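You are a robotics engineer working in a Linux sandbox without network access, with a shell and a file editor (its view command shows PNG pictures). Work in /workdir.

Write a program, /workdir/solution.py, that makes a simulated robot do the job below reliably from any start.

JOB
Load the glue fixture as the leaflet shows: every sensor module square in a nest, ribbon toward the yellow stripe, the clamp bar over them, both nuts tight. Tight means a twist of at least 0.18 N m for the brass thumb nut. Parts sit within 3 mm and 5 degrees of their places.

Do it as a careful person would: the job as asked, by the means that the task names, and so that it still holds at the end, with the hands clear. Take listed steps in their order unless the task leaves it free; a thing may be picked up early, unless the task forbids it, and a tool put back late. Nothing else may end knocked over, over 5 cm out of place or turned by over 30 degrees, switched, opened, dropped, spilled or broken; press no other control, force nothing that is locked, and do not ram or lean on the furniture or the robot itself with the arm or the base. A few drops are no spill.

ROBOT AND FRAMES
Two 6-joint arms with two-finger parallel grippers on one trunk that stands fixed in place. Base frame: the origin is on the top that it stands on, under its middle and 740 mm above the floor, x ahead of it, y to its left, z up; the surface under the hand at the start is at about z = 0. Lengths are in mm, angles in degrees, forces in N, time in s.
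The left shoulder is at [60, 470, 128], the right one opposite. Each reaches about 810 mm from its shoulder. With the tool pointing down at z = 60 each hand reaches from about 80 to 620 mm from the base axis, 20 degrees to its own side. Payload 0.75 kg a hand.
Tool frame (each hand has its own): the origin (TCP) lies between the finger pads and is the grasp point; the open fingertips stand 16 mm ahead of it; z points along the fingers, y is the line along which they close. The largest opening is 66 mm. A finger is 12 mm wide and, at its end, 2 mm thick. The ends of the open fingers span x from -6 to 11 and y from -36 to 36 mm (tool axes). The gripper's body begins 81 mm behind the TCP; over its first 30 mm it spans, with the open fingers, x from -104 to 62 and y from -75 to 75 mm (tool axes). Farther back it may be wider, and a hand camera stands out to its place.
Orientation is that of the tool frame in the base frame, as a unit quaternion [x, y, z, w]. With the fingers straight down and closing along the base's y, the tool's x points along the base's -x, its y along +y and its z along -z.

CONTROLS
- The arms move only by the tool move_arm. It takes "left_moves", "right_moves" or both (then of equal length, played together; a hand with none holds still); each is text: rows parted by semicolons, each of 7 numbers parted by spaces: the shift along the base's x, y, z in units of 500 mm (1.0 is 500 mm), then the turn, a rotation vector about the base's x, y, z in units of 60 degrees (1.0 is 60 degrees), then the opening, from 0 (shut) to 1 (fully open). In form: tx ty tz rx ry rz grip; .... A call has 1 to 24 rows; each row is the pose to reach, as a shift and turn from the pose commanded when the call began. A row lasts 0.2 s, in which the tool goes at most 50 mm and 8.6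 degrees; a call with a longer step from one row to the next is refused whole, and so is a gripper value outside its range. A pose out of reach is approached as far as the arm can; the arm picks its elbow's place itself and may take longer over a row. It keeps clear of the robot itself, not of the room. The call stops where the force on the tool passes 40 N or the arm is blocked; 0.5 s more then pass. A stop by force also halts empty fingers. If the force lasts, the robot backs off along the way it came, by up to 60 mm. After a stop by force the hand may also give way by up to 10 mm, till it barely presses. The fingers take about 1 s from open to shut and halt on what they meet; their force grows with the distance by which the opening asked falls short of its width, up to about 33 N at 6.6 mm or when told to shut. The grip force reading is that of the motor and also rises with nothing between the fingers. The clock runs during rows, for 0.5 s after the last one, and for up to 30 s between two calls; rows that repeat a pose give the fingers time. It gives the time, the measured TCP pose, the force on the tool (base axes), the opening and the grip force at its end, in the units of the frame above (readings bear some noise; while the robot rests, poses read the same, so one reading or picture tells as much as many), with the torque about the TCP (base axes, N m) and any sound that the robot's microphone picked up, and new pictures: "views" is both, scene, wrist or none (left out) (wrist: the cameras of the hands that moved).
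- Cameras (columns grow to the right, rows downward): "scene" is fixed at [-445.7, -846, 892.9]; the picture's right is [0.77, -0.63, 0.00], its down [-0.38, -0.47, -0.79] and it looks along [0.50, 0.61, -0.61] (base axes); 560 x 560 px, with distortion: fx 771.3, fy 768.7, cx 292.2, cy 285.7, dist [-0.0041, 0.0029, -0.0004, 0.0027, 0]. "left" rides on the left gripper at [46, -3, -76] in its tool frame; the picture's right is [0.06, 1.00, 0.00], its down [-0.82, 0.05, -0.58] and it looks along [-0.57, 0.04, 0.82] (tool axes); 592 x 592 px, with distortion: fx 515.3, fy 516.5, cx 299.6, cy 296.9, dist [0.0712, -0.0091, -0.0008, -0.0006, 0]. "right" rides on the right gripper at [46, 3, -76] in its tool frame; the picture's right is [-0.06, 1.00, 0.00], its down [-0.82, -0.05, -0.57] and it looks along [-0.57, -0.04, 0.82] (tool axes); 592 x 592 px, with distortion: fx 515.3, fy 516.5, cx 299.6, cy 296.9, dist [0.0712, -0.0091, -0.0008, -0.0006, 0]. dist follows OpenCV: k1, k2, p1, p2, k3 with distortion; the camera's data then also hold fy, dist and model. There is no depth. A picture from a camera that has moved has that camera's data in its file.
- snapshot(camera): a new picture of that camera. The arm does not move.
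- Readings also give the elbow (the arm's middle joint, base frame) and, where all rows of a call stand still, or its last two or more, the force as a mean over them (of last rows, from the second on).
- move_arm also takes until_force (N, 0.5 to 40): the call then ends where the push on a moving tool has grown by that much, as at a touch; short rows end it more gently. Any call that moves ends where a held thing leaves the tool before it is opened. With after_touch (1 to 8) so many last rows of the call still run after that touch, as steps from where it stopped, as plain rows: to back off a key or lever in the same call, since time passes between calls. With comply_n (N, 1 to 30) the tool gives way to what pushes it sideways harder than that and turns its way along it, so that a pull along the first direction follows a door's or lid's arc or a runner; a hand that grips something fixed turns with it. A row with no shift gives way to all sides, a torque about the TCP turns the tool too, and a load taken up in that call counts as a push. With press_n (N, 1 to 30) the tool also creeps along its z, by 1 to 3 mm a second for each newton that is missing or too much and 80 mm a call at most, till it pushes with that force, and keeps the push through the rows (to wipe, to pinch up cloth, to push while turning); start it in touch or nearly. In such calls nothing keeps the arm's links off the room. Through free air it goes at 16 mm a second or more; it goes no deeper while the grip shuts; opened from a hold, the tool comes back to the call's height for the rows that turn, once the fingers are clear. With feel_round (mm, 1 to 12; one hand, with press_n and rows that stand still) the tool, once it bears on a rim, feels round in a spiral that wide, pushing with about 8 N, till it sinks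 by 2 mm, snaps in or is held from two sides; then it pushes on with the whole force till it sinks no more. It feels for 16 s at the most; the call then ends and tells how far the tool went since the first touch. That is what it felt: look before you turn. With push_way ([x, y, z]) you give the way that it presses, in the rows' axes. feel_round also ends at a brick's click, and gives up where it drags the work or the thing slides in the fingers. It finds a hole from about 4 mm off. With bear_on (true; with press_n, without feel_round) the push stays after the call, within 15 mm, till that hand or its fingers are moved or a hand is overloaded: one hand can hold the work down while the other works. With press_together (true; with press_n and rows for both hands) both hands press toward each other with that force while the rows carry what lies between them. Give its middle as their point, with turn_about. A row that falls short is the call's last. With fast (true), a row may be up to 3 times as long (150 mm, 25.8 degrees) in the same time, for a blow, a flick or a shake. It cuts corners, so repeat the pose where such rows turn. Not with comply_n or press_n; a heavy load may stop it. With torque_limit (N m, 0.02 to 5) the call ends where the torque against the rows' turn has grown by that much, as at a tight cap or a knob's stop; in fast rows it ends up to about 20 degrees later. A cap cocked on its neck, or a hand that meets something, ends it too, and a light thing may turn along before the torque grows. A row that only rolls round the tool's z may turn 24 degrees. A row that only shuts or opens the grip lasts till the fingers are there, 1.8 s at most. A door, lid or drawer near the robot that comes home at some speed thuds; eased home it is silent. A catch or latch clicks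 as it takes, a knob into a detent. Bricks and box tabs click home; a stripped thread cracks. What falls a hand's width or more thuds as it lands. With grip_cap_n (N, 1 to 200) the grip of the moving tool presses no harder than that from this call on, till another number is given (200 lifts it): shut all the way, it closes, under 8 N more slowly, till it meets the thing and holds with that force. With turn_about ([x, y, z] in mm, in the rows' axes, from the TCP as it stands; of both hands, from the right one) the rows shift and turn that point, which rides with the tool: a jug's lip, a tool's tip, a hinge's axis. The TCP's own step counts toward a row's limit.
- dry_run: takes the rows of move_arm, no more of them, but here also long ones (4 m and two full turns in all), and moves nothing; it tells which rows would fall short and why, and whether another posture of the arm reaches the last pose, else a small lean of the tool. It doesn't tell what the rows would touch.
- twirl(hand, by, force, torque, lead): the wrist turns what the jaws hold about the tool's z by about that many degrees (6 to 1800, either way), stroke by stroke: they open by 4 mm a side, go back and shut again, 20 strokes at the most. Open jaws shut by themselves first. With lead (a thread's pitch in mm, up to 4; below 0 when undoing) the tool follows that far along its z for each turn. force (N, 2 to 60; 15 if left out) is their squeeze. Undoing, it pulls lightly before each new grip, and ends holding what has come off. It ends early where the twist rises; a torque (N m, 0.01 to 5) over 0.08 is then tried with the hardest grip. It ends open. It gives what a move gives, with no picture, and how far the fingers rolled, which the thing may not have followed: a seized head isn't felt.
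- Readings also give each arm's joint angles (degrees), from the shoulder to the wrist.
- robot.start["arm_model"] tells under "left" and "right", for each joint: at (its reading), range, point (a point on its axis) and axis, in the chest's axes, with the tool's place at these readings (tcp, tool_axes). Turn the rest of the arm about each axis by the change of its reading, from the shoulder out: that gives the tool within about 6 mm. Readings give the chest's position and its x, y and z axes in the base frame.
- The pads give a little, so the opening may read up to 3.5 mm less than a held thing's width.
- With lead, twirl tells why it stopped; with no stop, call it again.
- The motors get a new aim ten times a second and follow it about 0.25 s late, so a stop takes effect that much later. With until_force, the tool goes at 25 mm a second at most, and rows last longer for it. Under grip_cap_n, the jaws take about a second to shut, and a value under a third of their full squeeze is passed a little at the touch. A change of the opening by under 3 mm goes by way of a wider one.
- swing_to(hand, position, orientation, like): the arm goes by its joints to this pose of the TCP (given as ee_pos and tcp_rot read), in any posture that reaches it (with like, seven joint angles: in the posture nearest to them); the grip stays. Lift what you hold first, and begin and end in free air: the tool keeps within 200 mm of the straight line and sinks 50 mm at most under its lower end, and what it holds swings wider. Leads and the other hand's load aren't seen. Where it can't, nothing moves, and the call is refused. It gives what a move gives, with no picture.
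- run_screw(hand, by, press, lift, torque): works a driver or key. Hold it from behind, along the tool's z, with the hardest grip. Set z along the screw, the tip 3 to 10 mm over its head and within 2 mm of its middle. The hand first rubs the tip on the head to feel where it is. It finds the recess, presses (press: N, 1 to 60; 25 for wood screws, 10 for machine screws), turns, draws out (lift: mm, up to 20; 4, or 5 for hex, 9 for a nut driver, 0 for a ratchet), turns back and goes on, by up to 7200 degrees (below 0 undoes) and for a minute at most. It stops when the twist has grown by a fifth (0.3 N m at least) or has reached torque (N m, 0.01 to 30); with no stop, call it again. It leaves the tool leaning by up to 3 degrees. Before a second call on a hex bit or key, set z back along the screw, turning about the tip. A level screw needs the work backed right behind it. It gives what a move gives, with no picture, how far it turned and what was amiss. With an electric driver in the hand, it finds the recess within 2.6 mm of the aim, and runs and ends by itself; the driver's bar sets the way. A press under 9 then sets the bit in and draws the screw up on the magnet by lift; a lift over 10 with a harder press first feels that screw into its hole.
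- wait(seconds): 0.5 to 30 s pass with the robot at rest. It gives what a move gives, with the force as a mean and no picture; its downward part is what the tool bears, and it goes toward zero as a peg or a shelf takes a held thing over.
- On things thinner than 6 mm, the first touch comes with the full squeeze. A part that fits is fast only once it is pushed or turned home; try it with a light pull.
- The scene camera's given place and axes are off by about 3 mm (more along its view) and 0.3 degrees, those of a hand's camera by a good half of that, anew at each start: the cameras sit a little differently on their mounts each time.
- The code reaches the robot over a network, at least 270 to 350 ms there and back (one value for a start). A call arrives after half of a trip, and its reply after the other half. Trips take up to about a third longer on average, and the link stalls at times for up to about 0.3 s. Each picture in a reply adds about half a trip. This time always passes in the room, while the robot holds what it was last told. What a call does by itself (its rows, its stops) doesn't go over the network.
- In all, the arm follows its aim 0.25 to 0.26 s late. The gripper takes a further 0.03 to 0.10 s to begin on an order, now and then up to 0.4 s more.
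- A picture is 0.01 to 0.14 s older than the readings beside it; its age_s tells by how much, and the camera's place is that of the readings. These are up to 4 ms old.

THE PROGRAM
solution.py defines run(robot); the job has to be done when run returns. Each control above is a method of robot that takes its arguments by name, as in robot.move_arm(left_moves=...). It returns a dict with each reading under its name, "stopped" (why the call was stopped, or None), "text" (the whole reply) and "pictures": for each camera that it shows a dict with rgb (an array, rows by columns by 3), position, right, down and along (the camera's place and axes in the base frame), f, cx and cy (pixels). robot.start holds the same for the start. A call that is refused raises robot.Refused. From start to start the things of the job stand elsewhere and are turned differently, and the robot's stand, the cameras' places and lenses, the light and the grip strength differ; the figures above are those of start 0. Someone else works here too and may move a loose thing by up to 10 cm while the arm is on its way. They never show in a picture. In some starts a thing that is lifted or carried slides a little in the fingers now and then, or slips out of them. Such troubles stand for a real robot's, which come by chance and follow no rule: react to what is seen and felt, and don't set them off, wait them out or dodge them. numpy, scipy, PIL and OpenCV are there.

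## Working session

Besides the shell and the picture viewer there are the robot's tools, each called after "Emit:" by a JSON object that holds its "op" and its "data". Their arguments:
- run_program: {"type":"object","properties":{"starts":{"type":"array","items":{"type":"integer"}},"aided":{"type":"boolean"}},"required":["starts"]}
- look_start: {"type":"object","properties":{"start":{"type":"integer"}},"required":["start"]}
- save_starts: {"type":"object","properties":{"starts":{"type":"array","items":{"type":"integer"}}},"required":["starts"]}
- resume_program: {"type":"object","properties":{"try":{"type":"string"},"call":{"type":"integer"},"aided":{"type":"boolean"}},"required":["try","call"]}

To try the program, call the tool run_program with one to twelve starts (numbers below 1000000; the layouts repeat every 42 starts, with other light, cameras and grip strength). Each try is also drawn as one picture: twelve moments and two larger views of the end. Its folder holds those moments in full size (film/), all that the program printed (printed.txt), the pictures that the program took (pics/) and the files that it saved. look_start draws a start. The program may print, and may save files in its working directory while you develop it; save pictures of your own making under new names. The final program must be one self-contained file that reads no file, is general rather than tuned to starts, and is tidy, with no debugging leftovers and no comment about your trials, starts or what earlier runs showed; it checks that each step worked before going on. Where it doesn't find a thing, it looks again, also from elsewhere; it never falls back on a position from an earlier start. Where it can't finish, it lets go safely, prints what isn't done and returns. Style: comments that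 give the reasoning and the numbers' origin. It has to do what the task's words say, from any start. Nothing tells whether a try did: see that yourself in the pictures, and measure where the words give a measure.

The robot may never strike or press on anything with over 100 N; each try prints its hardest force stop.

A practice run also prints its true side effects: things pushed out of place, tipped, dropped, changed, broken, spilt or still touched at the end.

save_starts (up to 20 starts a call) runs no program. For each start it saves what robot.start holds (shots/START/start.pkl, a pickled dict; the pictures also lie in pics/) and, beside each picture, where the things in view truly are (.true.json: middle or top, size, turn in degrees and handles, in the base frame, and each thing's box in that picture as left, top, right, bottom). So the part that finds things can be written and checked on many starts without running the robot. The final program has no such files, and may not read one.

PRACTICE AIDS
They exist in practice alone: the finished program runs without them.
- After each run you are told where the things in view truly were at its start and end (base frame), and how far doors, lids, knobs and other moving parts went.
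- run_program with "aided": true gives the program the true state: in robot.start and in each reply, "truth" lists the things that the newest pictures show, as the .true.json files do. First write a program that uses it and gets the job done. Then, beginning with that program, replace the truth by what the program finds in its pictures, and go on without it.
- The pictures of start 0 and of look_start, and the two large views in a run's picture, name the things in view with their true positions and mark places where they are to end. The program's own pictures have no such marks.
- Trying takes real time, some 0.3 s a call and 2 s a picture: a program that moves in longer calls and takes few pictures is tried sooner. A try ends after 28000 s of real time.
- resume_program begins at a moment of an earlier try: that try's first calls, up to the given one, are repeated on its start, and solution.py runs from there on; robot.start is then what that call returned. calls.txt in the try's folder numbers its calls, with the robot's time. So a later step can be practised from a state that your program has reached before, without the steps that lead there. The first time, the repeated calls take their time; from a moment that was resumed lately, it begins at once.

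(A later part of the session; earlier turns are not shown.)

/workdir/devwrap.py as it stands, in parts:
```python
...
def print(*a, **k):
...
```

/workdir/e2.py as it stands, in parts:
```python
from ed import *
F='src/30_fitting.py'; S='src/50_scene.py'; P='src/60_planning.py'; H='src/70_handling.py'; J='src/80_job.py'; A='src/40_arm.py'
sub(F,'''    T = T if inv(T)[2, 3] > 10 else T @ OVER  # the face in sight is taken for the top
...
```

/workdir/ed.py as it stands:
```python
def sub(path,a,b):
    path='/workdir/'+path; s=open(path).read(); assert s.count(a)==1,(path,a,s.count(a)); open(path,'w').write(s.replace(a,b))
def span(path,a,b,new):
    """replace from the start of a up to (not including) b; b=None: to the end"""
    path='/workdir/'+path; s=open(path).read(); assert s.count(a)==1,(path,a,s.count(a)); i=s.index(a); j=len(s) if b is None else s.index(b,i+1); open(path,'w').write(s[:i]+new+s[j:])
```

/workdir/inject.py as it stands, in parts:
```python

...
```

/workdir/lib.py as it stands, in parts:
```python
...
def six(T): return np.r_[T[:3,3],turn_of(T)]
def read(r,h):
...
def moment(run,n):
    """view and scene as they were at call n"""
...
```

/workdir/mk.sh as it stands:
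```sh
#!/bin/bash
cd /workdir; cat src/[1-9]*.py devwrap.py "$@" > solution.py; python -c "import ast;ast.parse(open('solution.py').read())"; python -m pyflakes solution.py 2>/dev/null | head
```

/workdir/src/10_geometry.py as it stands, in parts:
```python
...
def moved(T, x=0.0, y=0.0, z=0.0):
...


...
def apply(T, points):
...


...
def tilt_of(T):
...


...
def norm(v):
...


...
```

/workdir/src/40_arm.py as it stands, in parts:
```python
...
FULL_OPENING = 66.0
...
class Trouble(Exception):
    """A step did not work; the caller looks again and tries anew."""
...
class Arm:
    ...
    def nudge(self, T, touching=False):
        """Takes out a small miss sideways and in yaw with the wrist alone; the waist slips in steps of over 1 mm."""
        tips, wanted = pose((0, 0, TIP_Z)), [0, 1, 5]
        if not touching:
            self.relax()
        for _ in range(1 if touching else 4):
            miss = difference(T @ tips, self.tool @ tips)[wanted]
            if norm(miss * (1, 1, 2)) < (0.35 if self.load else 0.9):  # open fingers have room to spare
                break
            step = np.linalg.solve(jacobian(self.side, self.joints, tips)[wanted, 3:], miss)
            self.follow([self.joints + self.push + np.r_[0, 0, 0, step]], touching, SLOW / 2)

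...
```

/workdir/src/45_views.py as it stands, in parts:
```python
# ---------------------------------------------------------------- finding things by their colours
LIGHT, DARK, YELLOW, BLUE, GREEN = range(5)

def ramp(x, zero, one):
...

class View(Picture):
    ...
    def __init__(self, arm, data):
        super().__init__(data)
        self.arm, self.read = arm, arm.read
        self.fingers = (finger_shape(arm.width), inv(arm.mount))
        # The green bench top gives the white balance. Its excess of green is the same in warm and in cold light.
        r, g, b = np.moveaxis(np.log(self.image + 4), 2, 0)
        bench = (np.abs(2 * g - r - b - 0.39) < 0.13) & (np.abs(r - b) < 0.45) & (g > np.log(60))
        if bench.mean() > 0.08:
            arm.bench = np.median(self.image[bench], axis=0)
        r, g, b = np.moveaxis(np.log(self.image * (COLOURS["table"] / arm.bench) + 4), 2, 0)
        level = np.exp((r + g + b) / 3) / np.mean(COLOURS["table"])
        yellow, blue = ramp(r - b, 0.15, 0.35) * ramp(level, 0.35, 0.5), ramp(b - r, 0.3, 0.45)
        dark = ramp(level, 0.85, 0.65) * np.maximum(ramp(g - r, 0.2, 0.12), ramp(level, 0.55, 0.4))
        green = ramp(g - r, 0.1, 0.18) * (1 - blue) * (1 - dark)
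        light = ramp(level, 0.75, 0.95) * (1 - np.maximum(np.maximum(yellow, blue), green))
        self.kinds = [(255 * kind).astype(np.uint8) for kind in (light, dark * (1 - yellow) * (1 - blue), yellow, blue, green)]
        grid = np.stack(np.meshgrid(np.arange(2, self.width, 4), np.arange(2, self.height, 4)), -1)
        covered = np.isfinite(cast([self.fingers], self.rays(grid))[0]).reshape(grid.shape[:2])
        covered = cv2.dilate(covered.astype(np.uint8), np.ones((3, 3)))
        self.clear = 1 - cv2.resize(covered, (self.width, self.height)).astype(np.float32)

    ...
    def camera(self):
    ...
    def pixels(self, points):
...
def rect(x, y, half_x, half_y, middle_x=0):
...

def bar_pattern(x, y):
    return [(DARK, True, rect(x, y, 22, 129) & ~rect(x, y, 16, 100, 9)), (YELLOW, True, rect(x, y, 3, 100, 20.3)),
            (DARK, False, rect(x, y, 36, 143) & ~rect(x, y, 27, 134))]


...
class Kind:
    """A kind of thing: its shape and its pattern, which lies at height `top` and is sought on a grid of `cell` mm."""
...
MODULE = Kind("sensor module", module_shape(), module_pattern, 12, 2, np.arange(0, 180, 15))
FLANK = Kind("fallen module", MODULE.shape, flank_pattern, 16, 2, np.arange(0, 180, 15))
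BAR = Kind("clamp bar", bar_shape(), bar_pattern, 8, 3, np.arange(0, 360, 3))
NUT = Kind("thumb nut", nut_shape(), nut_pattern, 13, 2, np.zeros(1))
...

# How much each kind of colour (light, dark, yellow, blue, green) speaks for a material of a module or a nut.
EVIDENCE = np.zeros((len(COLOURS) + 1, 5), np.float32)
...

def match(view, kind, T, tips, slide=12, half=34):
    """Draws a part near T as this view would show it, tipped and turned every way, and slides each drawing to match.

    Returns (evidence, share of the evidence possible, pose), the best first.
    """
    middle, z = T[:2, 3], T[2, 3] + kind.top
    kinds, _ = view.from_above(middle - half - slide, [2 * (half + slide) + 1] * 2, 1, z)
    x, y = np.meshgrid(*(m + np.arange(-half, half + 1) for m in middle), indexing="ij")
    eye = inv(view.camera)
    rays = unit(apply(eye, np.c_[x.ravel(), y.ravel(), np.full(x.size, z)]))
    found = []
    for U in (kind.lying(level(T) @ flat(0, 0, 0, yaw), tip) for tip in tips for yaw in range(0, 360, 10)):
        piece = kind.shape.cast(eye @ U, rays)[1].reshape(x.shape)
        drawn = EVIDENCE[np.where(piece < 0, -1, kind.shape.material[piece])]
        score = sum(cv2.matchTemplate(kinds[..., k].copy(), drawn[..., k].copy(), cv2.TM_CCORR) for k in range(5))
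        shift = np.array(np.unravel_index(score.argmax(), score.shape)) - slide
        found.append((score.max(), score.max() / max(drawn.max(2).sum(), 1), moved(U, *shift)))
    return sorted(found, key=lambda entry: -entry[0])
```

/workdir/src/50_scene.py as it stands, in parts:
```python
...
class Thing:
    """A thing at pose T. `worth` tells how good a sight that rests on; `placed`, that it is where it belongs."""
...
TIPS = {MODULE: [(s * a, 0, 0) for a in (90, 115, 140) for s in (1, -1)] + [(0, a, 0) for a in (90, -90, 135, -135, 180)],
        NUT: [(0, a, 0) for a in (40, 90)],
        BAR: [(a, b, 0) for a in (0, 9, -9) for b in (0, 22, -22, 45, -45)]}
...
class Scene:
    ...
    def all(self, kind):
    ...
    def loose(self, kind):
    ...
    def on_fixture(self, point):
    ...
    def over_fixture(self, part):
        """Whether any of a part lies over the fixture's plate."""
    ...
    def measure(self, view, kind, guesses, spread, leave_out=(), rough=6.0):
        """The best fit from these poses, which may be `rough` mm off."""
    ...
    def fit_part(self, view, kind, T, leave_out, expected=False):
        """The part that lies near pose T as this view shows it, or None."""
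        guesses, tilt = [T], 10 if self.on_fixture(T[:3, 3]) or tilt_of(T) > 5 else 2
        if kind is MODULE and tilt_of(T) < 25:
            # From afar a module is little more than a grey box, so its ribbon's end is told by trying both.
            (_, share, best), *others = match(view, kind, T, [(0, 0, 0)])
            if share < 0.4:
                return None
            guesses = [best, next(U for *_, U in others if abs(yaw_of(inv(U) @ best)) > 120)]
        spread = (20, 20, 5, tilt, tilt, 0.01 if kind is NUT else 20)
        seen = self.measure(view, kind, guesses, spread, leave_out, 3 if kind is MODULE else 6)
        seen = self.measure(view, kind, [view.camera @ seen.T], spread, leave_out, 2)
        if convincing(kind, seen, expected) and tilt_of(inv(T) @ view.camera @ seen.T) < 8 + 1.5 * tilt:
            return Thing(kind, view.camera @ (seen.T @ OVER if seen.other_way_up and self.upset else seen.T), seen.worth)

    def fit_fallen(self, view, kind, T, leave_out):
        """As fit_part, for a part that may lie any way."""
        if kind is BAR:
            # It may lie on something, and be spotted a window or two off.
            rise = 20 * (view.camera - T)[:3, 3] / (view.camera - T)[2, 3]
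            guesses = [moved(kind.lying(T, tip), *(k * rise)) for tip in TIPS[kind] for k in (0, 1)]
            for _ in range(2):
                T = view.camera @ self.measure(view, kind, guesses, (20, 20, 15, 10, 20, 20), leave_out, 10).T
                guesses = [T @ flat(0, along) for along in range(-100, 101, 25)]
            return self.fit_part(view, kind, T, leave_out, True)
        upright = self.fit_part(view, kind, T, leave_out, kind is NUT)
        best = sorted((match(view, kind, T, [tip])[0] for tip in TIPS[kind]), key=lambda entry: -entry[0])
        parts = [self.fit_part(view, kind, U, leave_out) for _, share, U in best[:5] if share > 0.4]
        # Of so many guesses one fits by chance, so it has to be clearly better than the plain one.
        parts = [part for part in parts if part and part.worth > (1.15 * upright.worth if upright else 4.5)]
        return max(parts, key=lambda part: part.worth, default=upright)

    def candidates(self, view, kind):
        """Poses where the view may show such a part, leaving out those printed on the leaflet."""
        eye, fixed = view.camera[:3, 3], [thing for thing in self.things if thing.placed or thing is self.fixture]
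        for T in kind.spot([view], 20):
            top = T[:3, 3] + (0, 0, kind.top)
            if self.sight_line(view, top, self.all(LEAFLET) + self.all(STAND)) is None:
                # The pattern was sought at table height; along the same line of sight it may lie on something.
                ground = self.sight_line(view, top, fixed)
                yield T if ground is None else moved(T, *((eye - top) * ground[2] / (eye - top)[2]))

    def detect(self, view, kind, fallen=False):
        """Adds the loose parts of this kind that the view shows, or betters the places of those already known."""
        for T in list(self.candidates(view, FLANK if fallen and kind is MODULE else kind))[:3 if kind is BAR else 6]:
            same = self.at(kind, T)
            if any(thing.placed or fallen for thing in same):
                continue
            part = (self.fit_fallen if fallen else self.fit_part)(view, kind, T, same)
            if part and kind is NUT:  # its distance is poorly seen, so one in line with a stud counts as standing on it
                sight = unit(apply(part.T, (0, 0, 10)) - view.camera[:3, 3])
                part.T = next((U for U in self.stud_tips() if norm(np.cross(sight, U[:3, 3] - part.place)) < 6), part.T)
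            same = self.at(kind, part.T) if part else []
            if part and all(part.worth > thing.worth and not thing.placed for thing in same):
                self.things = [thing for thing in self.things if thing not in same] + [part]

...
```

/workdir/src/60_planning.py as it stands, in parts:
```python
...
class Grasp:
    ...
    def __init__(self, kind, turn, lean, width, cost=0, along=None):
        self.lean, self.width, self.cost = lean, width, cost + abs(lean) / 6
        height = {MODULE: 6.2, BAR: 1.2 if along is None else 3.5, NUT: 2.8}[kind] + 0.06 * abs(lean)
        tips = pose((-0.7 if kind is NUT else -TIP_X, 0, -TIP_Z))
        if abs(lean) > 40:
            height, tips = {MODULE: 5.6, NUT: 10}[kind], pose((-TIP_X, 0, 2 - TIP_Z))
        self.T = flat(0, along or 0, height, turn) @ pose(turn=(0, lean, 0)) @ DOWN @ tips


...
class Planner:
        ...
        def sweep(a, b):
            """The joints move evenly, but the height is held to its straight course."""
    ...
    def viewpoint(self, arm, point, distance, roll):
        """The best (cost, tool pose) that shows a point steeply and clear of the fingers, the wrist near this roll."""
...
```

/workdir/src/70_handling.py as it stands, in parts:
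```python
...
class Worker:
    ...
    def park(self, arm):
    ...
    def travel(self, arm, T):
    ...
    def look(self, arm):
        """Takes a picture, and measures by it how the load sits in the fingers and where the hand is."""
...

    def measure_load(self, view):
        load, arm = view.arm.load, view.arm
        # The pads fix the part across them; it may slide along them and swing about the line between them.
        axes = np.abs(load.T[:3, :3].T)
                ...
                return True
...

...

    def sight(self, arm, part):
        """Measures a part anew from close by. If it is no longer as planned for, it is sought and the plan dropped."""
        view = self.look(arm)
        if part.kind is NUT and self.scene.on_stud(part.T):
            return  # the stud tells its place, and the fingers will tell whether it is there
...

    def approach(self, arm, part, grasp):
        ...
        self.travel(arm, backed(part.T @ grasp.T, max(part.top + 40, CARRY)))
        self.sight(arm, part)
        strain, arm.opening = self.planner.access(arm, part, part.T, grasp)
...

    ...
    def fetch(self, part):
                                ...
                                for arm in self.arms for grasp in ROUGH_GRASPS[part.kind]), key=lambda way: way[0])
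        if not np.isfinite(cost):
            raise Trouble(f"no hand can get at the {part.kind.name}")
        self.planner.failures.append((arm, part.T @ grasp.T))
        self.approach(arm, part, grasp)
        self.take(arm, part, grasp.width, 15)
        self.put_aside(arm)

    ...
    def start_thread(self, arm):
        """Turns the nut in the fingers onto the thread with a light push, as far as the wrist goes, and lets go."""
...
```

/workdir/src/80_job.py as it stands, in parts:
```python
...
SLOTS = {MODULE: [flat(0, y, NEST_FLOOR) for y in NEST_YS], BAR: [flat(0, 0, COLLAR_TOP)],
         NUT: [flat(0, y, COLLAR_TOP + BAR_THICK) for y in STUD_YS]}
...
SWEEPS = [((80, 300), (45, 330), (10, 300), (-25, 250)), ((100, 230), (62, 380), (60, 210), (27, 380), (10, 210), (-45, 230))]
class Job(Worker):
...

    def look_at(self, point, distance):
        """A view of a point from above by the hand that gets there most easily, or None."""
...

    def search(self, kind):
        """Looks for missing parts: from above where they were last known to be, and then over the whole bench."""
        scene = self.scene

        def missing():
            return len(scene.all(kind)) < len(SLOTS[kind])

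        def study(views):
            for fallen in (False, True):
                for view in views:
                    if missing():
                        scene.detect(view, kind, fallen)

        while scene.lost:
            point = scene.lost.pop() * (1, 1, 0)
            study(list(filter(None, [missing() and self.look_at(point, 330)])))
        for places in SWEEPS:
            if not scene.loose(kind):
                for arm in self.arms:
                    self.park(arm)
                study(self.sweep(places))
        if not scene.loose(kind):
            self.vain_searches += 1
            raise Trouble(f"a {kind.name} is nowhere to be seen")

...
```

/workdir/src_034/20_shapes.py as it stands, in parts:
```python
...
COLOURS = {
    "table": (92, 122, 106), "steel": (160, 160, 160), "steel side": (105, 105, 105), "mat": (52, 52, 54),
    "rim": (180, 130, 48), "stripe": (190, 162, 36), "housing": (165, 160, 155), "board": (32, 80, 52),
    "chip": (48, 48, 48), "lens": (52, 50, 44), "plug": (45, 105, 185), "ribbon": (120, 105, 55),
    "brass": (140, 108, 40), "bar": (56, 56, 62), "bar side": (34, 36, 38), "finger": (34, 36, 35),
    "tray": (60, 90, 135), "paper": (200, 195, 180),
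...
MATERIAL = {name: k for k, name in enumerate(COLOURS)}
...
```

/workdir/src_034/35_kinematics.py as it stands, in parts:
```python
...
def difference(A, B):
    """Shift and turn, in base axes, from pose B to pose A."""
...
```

View /workdir/m.png

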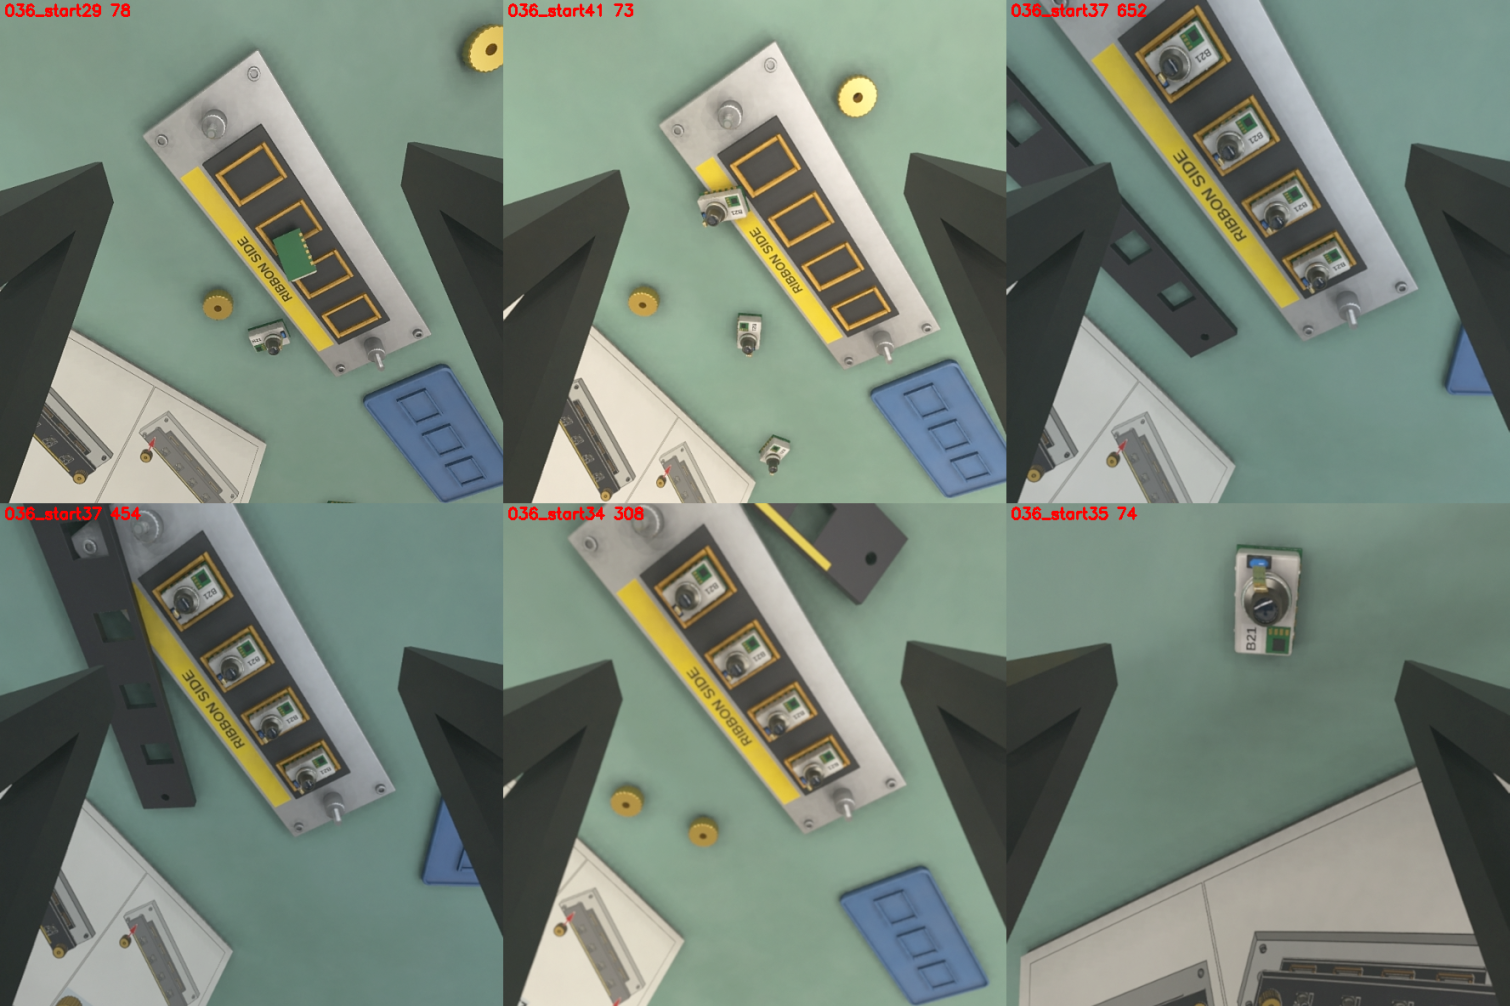

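```bash
cd /workdir; python - <<'E'
from ed import *
sub('src/45_views.py','LIGHT, DARK, YELLOW, BLUE, GREEN = range(5)','LIGHT, DARK, YELLOW, BLUE, GREEN, DEEP_GREEN = range(6)')
sub('src/45_views.py','''        self.kinds = [(255 * kind).astype(np.uint8) for kind in (light, dark * (1 - yellow) * (1 - blue), yellow, blue, green)]
''','''        kinds = light, dark * (1 - yellow) * (1 - blue), yellow, blue, green, ramp(g - np.maximum(r, b), 0.25, 0.4)
        self.kinds = [(255 * kind).astype(np.uint8) for kind in kinds]
''')
sub('src/45_views.py','''def bar_pattern(x, y):''','''def underside_pattern(x, y):
    """A module that lies on its head shows its circuit board."""
    return [(DEEP_GREEN, True, rect(x, y, 13, 6)), (DEEP_GREEN, False, rect(x, y, 26, 19) & ~rect(x, y, 20, 13))]


def bar_pattern(x, y):''')
sub('src/45_views.py','''FLANK = Kind("fallen module", MODULE.shape, flank_pattern, 16, 2, np.arange(0, 180, 15))
''','''FALLEN = [Kind("fallen module", MODULE.shape, pattern, 16, 2, MODULE.yaws) for pattern in (underside_pattern, flank_pattern)]
''')
span('src/45_views.py','# How much each kind of colour','''

def match(''','''# How much each kind of colour (light, dark, yellow, blue, green, deep green) speaks for a module's or nut's material.
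EVIDENCE = np.zeros((len(COLOURS) + 1, 6), np.float32)
EVIDENCE[[MATERIAL[name] for name in ("housing", "lens", "board", "plug", "brass")]] = [
    (1, -0.3, -1, -1, -1, 0), (-0.7, 0.7, 0, -1, -1, 0), (-0.7, 0.2, 0, -1, 0.2, 0.5), (0, 0, 0, 4, 0, 0),
    (-0.7, -0.3, 1, -1, -1, 0)]
''')
sub('src/45_views.py','for k in range(5))','for k in range(6))')
sub('src/50_scene.py','''        for T in list(self.candidates(view, FLANK if fallen and kind is MODULE else kind))[:3 if kind is BAR else 6]:
''','''        looks = FALLEN if fallen and kind is MODULE else [kind]
        for T in [T for look in looks for T in list(self.candidates(view, look))[:3 if kind is BAR else 6]]:
''')
sub('src/50_scene.py','''10 if self.on_fixture(T[:3, 3]) or tilt_of(T) > 5 else 2''','''10 if self.over_fixture(Thing(kind, T)) or tilt_of(T) > 5 else 2''')
sub('src/60_planning.py','BAR: 1.2 if along is None else 3.5','BAR: 2.5 if along is None else 3.5')
sub('src/40_arm.py','''        for _ in range(1 if touching else 4):
            miss = difference(T @ tips, self.tool @ tips)[wanted]
            if norm(miss * (1, 1, 2)) < (0.35 if self.load else 0.9):  # open fingers have room to spare
                break
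''','''        force = self.force
        for _ in range(1 if touching else 4):
            miss = difference(T @ tips, self.tool @ tips)[wanted]
            # Open fingers have room to spare. A force that grows means that the tips are standing on something.
            if norm(miss * (1, 1, 2)) < (0.35 if self.load else 0.9) or norm(self.force - force) > 8:
                break
''')
# sight takes a view; look_at moves to Worker
sub('src/70_handling.py','''    def sight(self, arm, part):
        """Measures a part anew from close by. If it is no longer as planned for, it is sought and the plan dropped."""
        view = self.look(arm)
''','''    def sight(self, view, part):
        """Measures a part anew from close by. If it is no longer as planned for, it is sought and the plan dropped."""
''')
s=open('src/70_handling.py').read().replace('self.sight(arm, part)','self.sight(self.look(arm), part)'); open('src/70_handling.py','w').write(s)
span('src/80_job.py','    def look_at(self','    def search(self','')
sub('src/70_handling.py','''    def measure_load(self, view):''','''    def look_at(self, point, distance, roll=0):
        """A view of a point from above by the hand that gets there most easily, or None."""
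        options = [(*self.planner.viewpoint(arm, point, distance, roll), arm) for arm in self.arms]
        cost, T, arm = min(options, key=lambda option: option[0])
        if np.isfinite(cost):
            arm.opening = FULL_OPENING
            self.travel(arm, T)
            return self.look(arm)

    def measure_load(self, view):''')
sub('src/70_handling.py','''        if not np.isfinite(cost):
            raise Trouble(f"no hand can get at the {part.kind.name}")
''','''        if not np.isfinite(cost):
            view = self.look_at(part.place, 130 + part.kind.radius)  # from afar it may only have seemed so
            if view:
                self.sight(view, part)
            raise Trouble(f"no hand can get at the {part.kind.name}")
''')
span('src/80_job.py','    def search(self','        if not scene.loose(kind):\n            self.vain','''    def search(self, kind):
        """Looks for missing parts: from several sides where they were last known to be, and then over the whole bench."""
        scene, mislaid = self.scene, bool(self.scene.lost)

        def missing():
            return len(scene.all(kind)) < len(SLOTS[kind])

        def study(views):
            for fallen in (False, True):
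                for view in views:
                    if view and missing():
                        scene.detect(view, kind, fallen)

        while scene.lost:
            point = scene.lost.pop() * (1, 1, 0)
            for distance, roll in ((330, 0), (400, 120), (240, -120)):
                if missing():
                    study([self.look_at(point, distance, roll)])
        for places in SWEEPS:
            if mislaid and missing() or not scene.loose(kind):
                for arm in self.arms:
                    self.park(arm)
                study(self.sweep(places))
''')
E
grep -n "FLANK" *.py src/*.py | grep -v solution | head -5; cat t34.py; cat > t41.py <<'E'
from lib import *
V,S=moment('036_start29',78)
t=time.time()
S.upset=True
S.detect(V,MODULE,False); S.detect(V,MODULE,True); print(time.time()-t)
for m in S.all(MODULE): print(six(m.T),tilt_of(m.T),m.worth)
cv2.imwrite('m.png',np.hstack([V.rgb[...,::-1],cv2.cvtColor(V.kinds[5],cv2.COLOR_GRAY2BGR)]))
E
python t41.py
```

```text
from lib import *
import lib
only=sys.argv[1] if len(sys.argv)>1 else ''
tot={}
for d in sorted(glob.glob('runs/033_*'))+['runs/034_start24']:
    run=d[5:]; D=pickle.load(open(d+'/drops.pkl','rb')) if '033' in d else [dict(kind='clamp bar',n=345,t=[t for t in moment(run,345)[0].truth if 'bar' in t['name']][0])]
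    for x in D:
        t=x['t']; kind=KINDS[x['kind']]
        if not t or only not in x['kind']: continue
        odd=not (t['tilt']<6 and t['centre'][2]<(12 if 'nut' in x['kind'] else 18 if 'mod' in x['kind'] else 7))
        ns=[x['n']]+([min(v['n'] for v in log(run)['views'] if v['n']>x['n'])] if t['tilt']>6 and '033' in d else [])
        for j,n in enumerate(ns):
            V,S=moment(run,n); c=np.array(t['centre'],float)
            if not V.inside(V.pixels(c),10): print(run,n,'out of view'); continue
            S.things=[o for o in S.things if not (o.kind is kind and norm(o.place[:2]-c[:2])<(14 if kind is not BAR else 99))]
            before=list(S.things); t0=time.time(); S.detect(V,kind); S.detect(V,kind,True); t0=time.time()-t0
            res=[]
            for o in S.things:
                if o in before: continue
                m=(o.corners.min(0)+o.corners.max(0))/2; m=apply(o.T,(0,0,(kind.low[2]+kind.high[2])/2))
                tt=min([u for u in V.truth if kind.name in u['name']],key=lambda u:norm(np.array(u['centre'])-m))
                e=m-np.array(tt['centre']); mine=norm(np.array(tt['centre'])-c)<3
                if mine or norm(e)>20: res.append('%s err %s tilt %d/%d w%.1f'%('MINE' if mine else 'GHOST',e.round().astype(int),tilt_of(o.T),tt['tilt'],o.worth))
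            if odd or not (len(res)==1 and 'MINE' in res[0] and int(res[0].split('tilt ')[1].split('/')[0])<12): print(run[9:],n,kind.name[-3:],'close' if j else 'far','t%d z%d'%(t['tilt'],c[2]),res,'%.1fs'%t0,flush=True)
    lib._L.clear()
18.709619522094727
[ 91.58 167.52  -0.71  -0.55  -0.95 -46.03] 1.0634906552264942 0.0
[408.35 383.13   2.91  -0.27  -0.4  -41.34] 0.46647378363206266 0.0
[332.2  115.55  -0.35   1.39   1.88 167.81] 1.5900086265903035 8.396243207530377
```

```bash
cd /workdir; cat >> t41.py <<'E'
for T in list(S.candidates(V,FALLEN[0]))[:3]:
    print('cand',six(T))
    for tip in TIPS[MODULE]:
        e,sh,U=match(V,MODULE,T,[tip])[0]
        f=S.measure(V,MODULE,[U],(20,20,5,10,10,20),[],3); f=S.measure(V,MODULE,[V.camera@f.T],(20,20,5,10,10,20),[],2)
        print('  ',tip,'%.0f %.2f'%(e,sh),'fit %.2f/%d w%.1f'%(f.share,f.count,f.worth),apply(V.camera@f.T,(0,0,13.5)),round(tilt_of(V.camera@f.T)))
    break
p=V.pixels(np.array([265,46,26.])); print(V.rgb[int(p[1]),int(p[0])],V.arm.bench)
E
python t41.py
```

```text
20.362391710281372
[ 91.58 167.52  -0.71  -0.55  -0.95 -46.03] 1.0634906552264942 0.0
[408.35 383.13   2.91  -0.27  -0.4  -41.34] 0.46647378363206266 0.0
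[332.2  115.55  -0.35   1.39   1.88 167.81] 1.5900086265903035 8.396243207530377
cand [262.64  40.65  16.     0.     0.    75.  ]
   (90, 0, 0) 64 0.10 fit 0.25/18 w1.1 [276.09  52.25  25.64] 91
   (-90, 0, 0) 71 0.11 fit 0.43/38 w2.7 [276.59  52.88  30.03] 90
   (115, 0, 0) 303 0.48 fit 0.40/31 w2.2 [274.33  42.54  24.46] 133
   (-115, 0, 0) 310 0.51 fit 0.20/12 w0.7 [269.52  45.46  22.17] 127
   (140, 0, 0) 476 0.84 fit 0.41/30 w2.2 [272.06  34.76  29.46] 138
   (-140, 0, 0) 477 0.81 fit 0.44/32 w2.5 [271.48  33.34  31.67] 137
   (0, 90, 0) 227 0.48 fit 0.47/29 w2.5 [272.48  51.04  28.78] 96
   (0, -90, 0) 224 0.45 fit 0.26/14 w1.0 [271.77  51.2   22.75] 103
   (0, 135, 0) 567 1.10 fit 0.52/30 w2.8 [262.94  42.79  33.45] 130
   (0, -135, 0) 554 1.13 fit 0.55/30 w3.0 [265.49  47.39  26.15] 129
   (0, 180, 0) 506 0.99 fit 0.58/41 w3.7 [259.71  39.98  27.69] 162
[50 94 59] [107.6  133.47 115.76]
```

View /workdir/m.png

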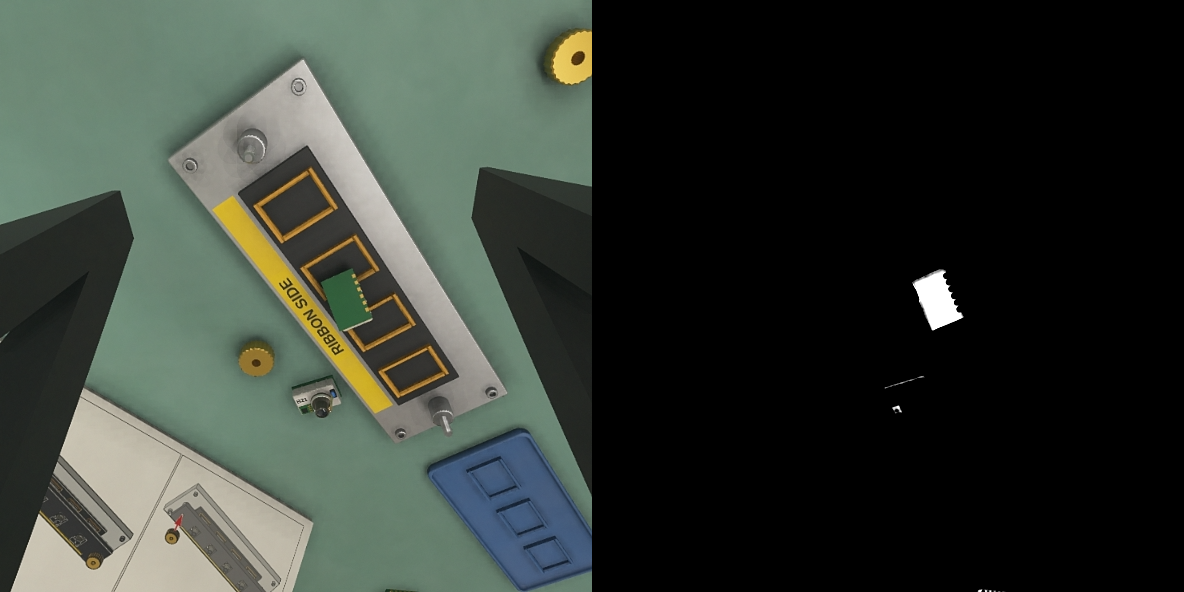

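```bash
cd /workdir; python - <<'E'
from ed import *
span('src/50_scene.py','''        parts = [self.fit_part(view, kind, U, leave_out) for''','''
    def candidates(''','''        parts = [(share, self.fit_part(view, kind, U, leave_out)) for _, share, U in best[:5] if share > 0.4]
        # Of so many guesses one fits by chance, so it has to be clearly better than the plain one, or right in its colours.
        parts = [(share * part.worth, part) for share, part in parts
                 if part and part.worth > (1.15 * upright.worth if upright else 4.5 if share < 0.9 else 2.5)]
        return max(parts, key=lambda entry: entry[0], default=(0, upright))[1]
''')
E
python t41.py | head -6; (python t34.py mod > a.txt 2>&1 &  python t34.py nut > b.txt 2>&1; wait); cat a.txt b.txt | cut -c1-130
```

```text
16.902356147766113
[ 91.58 167.52  -0.71  -0.55  -0.95 -46.03] 1.0634906552264942 0.0
[408.35 383.13   2.91  -0.27  -0.4  -41.34] 0.46647378363206266 0.0
[332.2  115.55  -0.35   1.39   1.88 167.81] 1.5900086265903035 8.396243207530377
[ 262.92   37.19   40.5   114.17 -132.78  -28.04] 161.6172159287115 3.6975787849964337
cand [262.64  40.65  16.     0.     0.    75.  ]
Still running in the background as job /tmp/bash_jobs.1000/3d46d8c00060 (pid 3696).
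```

```bash
cd /workdir; cat a.txt b.txt | cut -c1-130
```

```text
12 77 ule far t0 z30 ['MINE err [ 7  1 -2] tilt 3/0 w8.2'] 18.1s
12 97 ule far t0 z33 ['MINE err [ 5 -3  0] tilt 2/0 w7.9'] 15.9s
18 120 ule far t87 z28 ['MINE err [-6 -1  7] tilt 89/87 w5.5'] 15.7s
18 122 ule close t87 z28 ['MINE err [-1 -4  2] tilt 82/87 w6.5'] 18.2s
19 77 ule far t112 z9 ['MINE err [-6  1  2] tilt 108/112 w8.1'] 17.9s
19 79 ule close t112 z9 ['MINE err [-5  1  2] tilt 108/112 w9.6'] 16.4s
19 103 ule far t90 z11 ['MINE err [-7 -1  8] tilt 87/90 w7.3'] 14.6s
19 105 ule close t90 z11 ['MINE err [-3  3  1] tilt 89/90 w7.5'] 16.7s
19 148 ule far t10 z26 ['MINE err [-5 -1  3] tilt 11/10 w9.5'] 9.3s
19 150 ule close t10 z26 ['MINE err [-4  1  1] tilt 11/10 w12.3'] 16.5s
19 240 ule far t136 z26 ['MINE err [ 0 -2  1] tilt 133/136 w4.5'] 9.0s
19 242 ule close t136 z26 ['MINE err [-5  1  5] tilt 132/136 w6.8'] 7.8s
20 136 ule far t9 z33 ['MINE err [-5  2 -4] tilt 13/9 w8.3'] 17.3s
20 138 ule close t9 z33 ['MINE err [-1  1  1] tilt 10/9 w9.8', 'MINE err [-33  50  25] tilt 83/9 w4.6'] 18.8s
033_start20 209 out of view
20 211 ule close t90 z11 [] 19.3s
20 326 ule far t90 z11 ['MINE err [-4  0  4] tilt 93/90 w6.7'] 18.6s
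20 329 ule close t90 z11 ['MINE err [-5  2  2] tilt 88/90 w9.1'] 19.2s
21 118 ule far t90 z11 ['MINE err [-1 -2  2] tilt 87/90 w8.3'] 14.0s
21 121 ule close t90 z11 ['MINE err [-2  0  2] tilt 89/90 w8.9'] 18.9s
21 164 ule far t125 z27 ['MINE err [-3 -1 -1] tilt 116/125 w5.4'] 9.2s
21 166 ule close t125 z27 ['MINE err [-1  0  1] tilt 119/125 w6.2'] 15.4s
21 236 ule far t21 z29 ['MINE err [ 3 -2 -1] tilt 18/21 w6.1'] 5.4s
21 238 ule close t21 z29 ['MINE err [0 1 1] tilt 20/21 w9.8'] 5.6s
23 95 ule far t0 z33 ['MINE err [-3 -2  0] tilt 1/0 w8.0'] 14.4s
23 208 ule far t9 z33 ['MINE err [-4 -3 -1] tilt 10/9 w7.8'] 12.4s
23 210 ule close t9 z33 ['MINE err [-1 -4  0] tilt 9/9 w10.8', 'MINE err [-36  27  25] tilt 84/9 w4.7'] 17.2s
24 71 ule far t0 z33 ['MINE err [2 2 0] tilt 1/0 w7.5'] 15.4s
8 76 ule far t90 z11 ['MINE err [-1 -2  3] tilt 87/90 w8.3'] 14.7s
8 78 ule close t90 z11 ['MINE err [ 2 -4  1] tilt 86/90 w6.8'] 15.1s
033_start8 100 out of view
8 143 ule far t0 z33 ['MINE err [ 2 -4  0] tilt 1/0 w8.1'] 9.9s
12 159 nut far t180 z8 ['MINE err [  8  -2 -10] tilt 0/180 w7.0'] 2.8s
12 161 nut close t180 z8 ['MINE err [10  1 -5] tilt 0/180 w8.6'] 2.5s
12 249 nut far t180 z8 ['MINE err [12 -1 -8] tilt 0/180 w6.6'] 2.8s
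12 252 nut close t180 z8 ['MINE err [11  0 -5] tilt 0/180 w8.6'] 2.7s
18 55 nut far t0 z20 ['MINE err [-5 -3 -4] tilt 9/0 w6.5'] 2.6s
18 188 nut far t180 z8 ['MINE err [-4 -3 -9] tilt 0/180 w7.2'] 2.6s
18 190 nut close t180 z8 ['MINE err [ 0 -4 -3] tilt 0/180 w7.5'] 2.0s
18 232 nut far t0 z20 ['MINE err [-5 -2 -1] tilt 4/0 w3.9'] 2.6s
19 54 nut far t180 z8 ['MINE err [ -2   1 -11] tilt 0/180 w7.1'] 2.7s
19 56 nut close t180 z8 ['MINE err [-5  2 -5] tilt 0/180 w8.5'] 2.2s
19 217 nut far t180 z8 ['MINE err [ 2 -3 -9] tilt 0/180 w7.0'] 2.1s
19 220 nut close t180 z8 ['MINE err [-5  0 -6] tilt 0/180 w7.5'] 2.2s
20 91 nut far t180 z8 ['MINE err [-3  1 -9] tilt 1/180 w7.1'] 2.5s
20 93 nut close t180 z8 ['MINE err [-3  2 -4] tilt 0/180 w8.5'] 1.8s
20 352 nut far t90 z13 ['MINE err [-6  4  1] tilt 89/90 w6.1'] 2.7s
20 355 nut close t90 z13 ['MINE err [-3  3  0] tilt 90/90 w8.2'] 2.6s
21 190 nut far t90 z13 ['MINE err [ 0  2 -7] tilt 89/90 w6.4'] 2.6s
21 192 nut close t90 z13 ['MINE err [0 0 0] tilt 89/90 w8.0'] 2.7s
21 259 nut far t180 z8 ['MINE err [ 1  1 -8] tilt 0/180 w6.8'] 2.2s
21 261 nut close t180 z8 ['MINE err [ 0 -1 -5] tilt 0/180 w8.5'] 1.9s
033_start23 186 out of view
23 188 nut close t90 z13 ['MINE err [-1 -4  0] tilt 89/90 w8.5'] 2.5s
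033_start24 129 out of view
033_start24 132 out of view
24 153 nut far t180 z8 ['MINE err [ 5  2 -9] tilt 0/180 w6.8'] 2.5s
24 156 nut close t180 z8 ['MINE err [ 3  3 -6] tilt 0/180 w8.5'] 2.2s
8 56 nut far t0 z8 ['MINE err [-1  3 -7] tilt 37/0 w7.0'] 2.9s
```

```bash
cd /workdir; cat > plan.py <<'E'
PLAN = {'thumb nut': 4}; LO = 0.15; SEED = 'b'
_undone = Job.undone
Job.undone = lambda s: [k for k in _undone(s) if k is NUT]
def tighten(s, arm, slot, tool):
    nut = s.start_thread(arm); nut.T = s.scene.fixture.T @ moved(slot, z=5); nut.placed = True; s.travel(arm, tool)
Job.tighten = tighten
E
./mk.sh dropper.py inject.py plan.py
```

```text
(no output)
```

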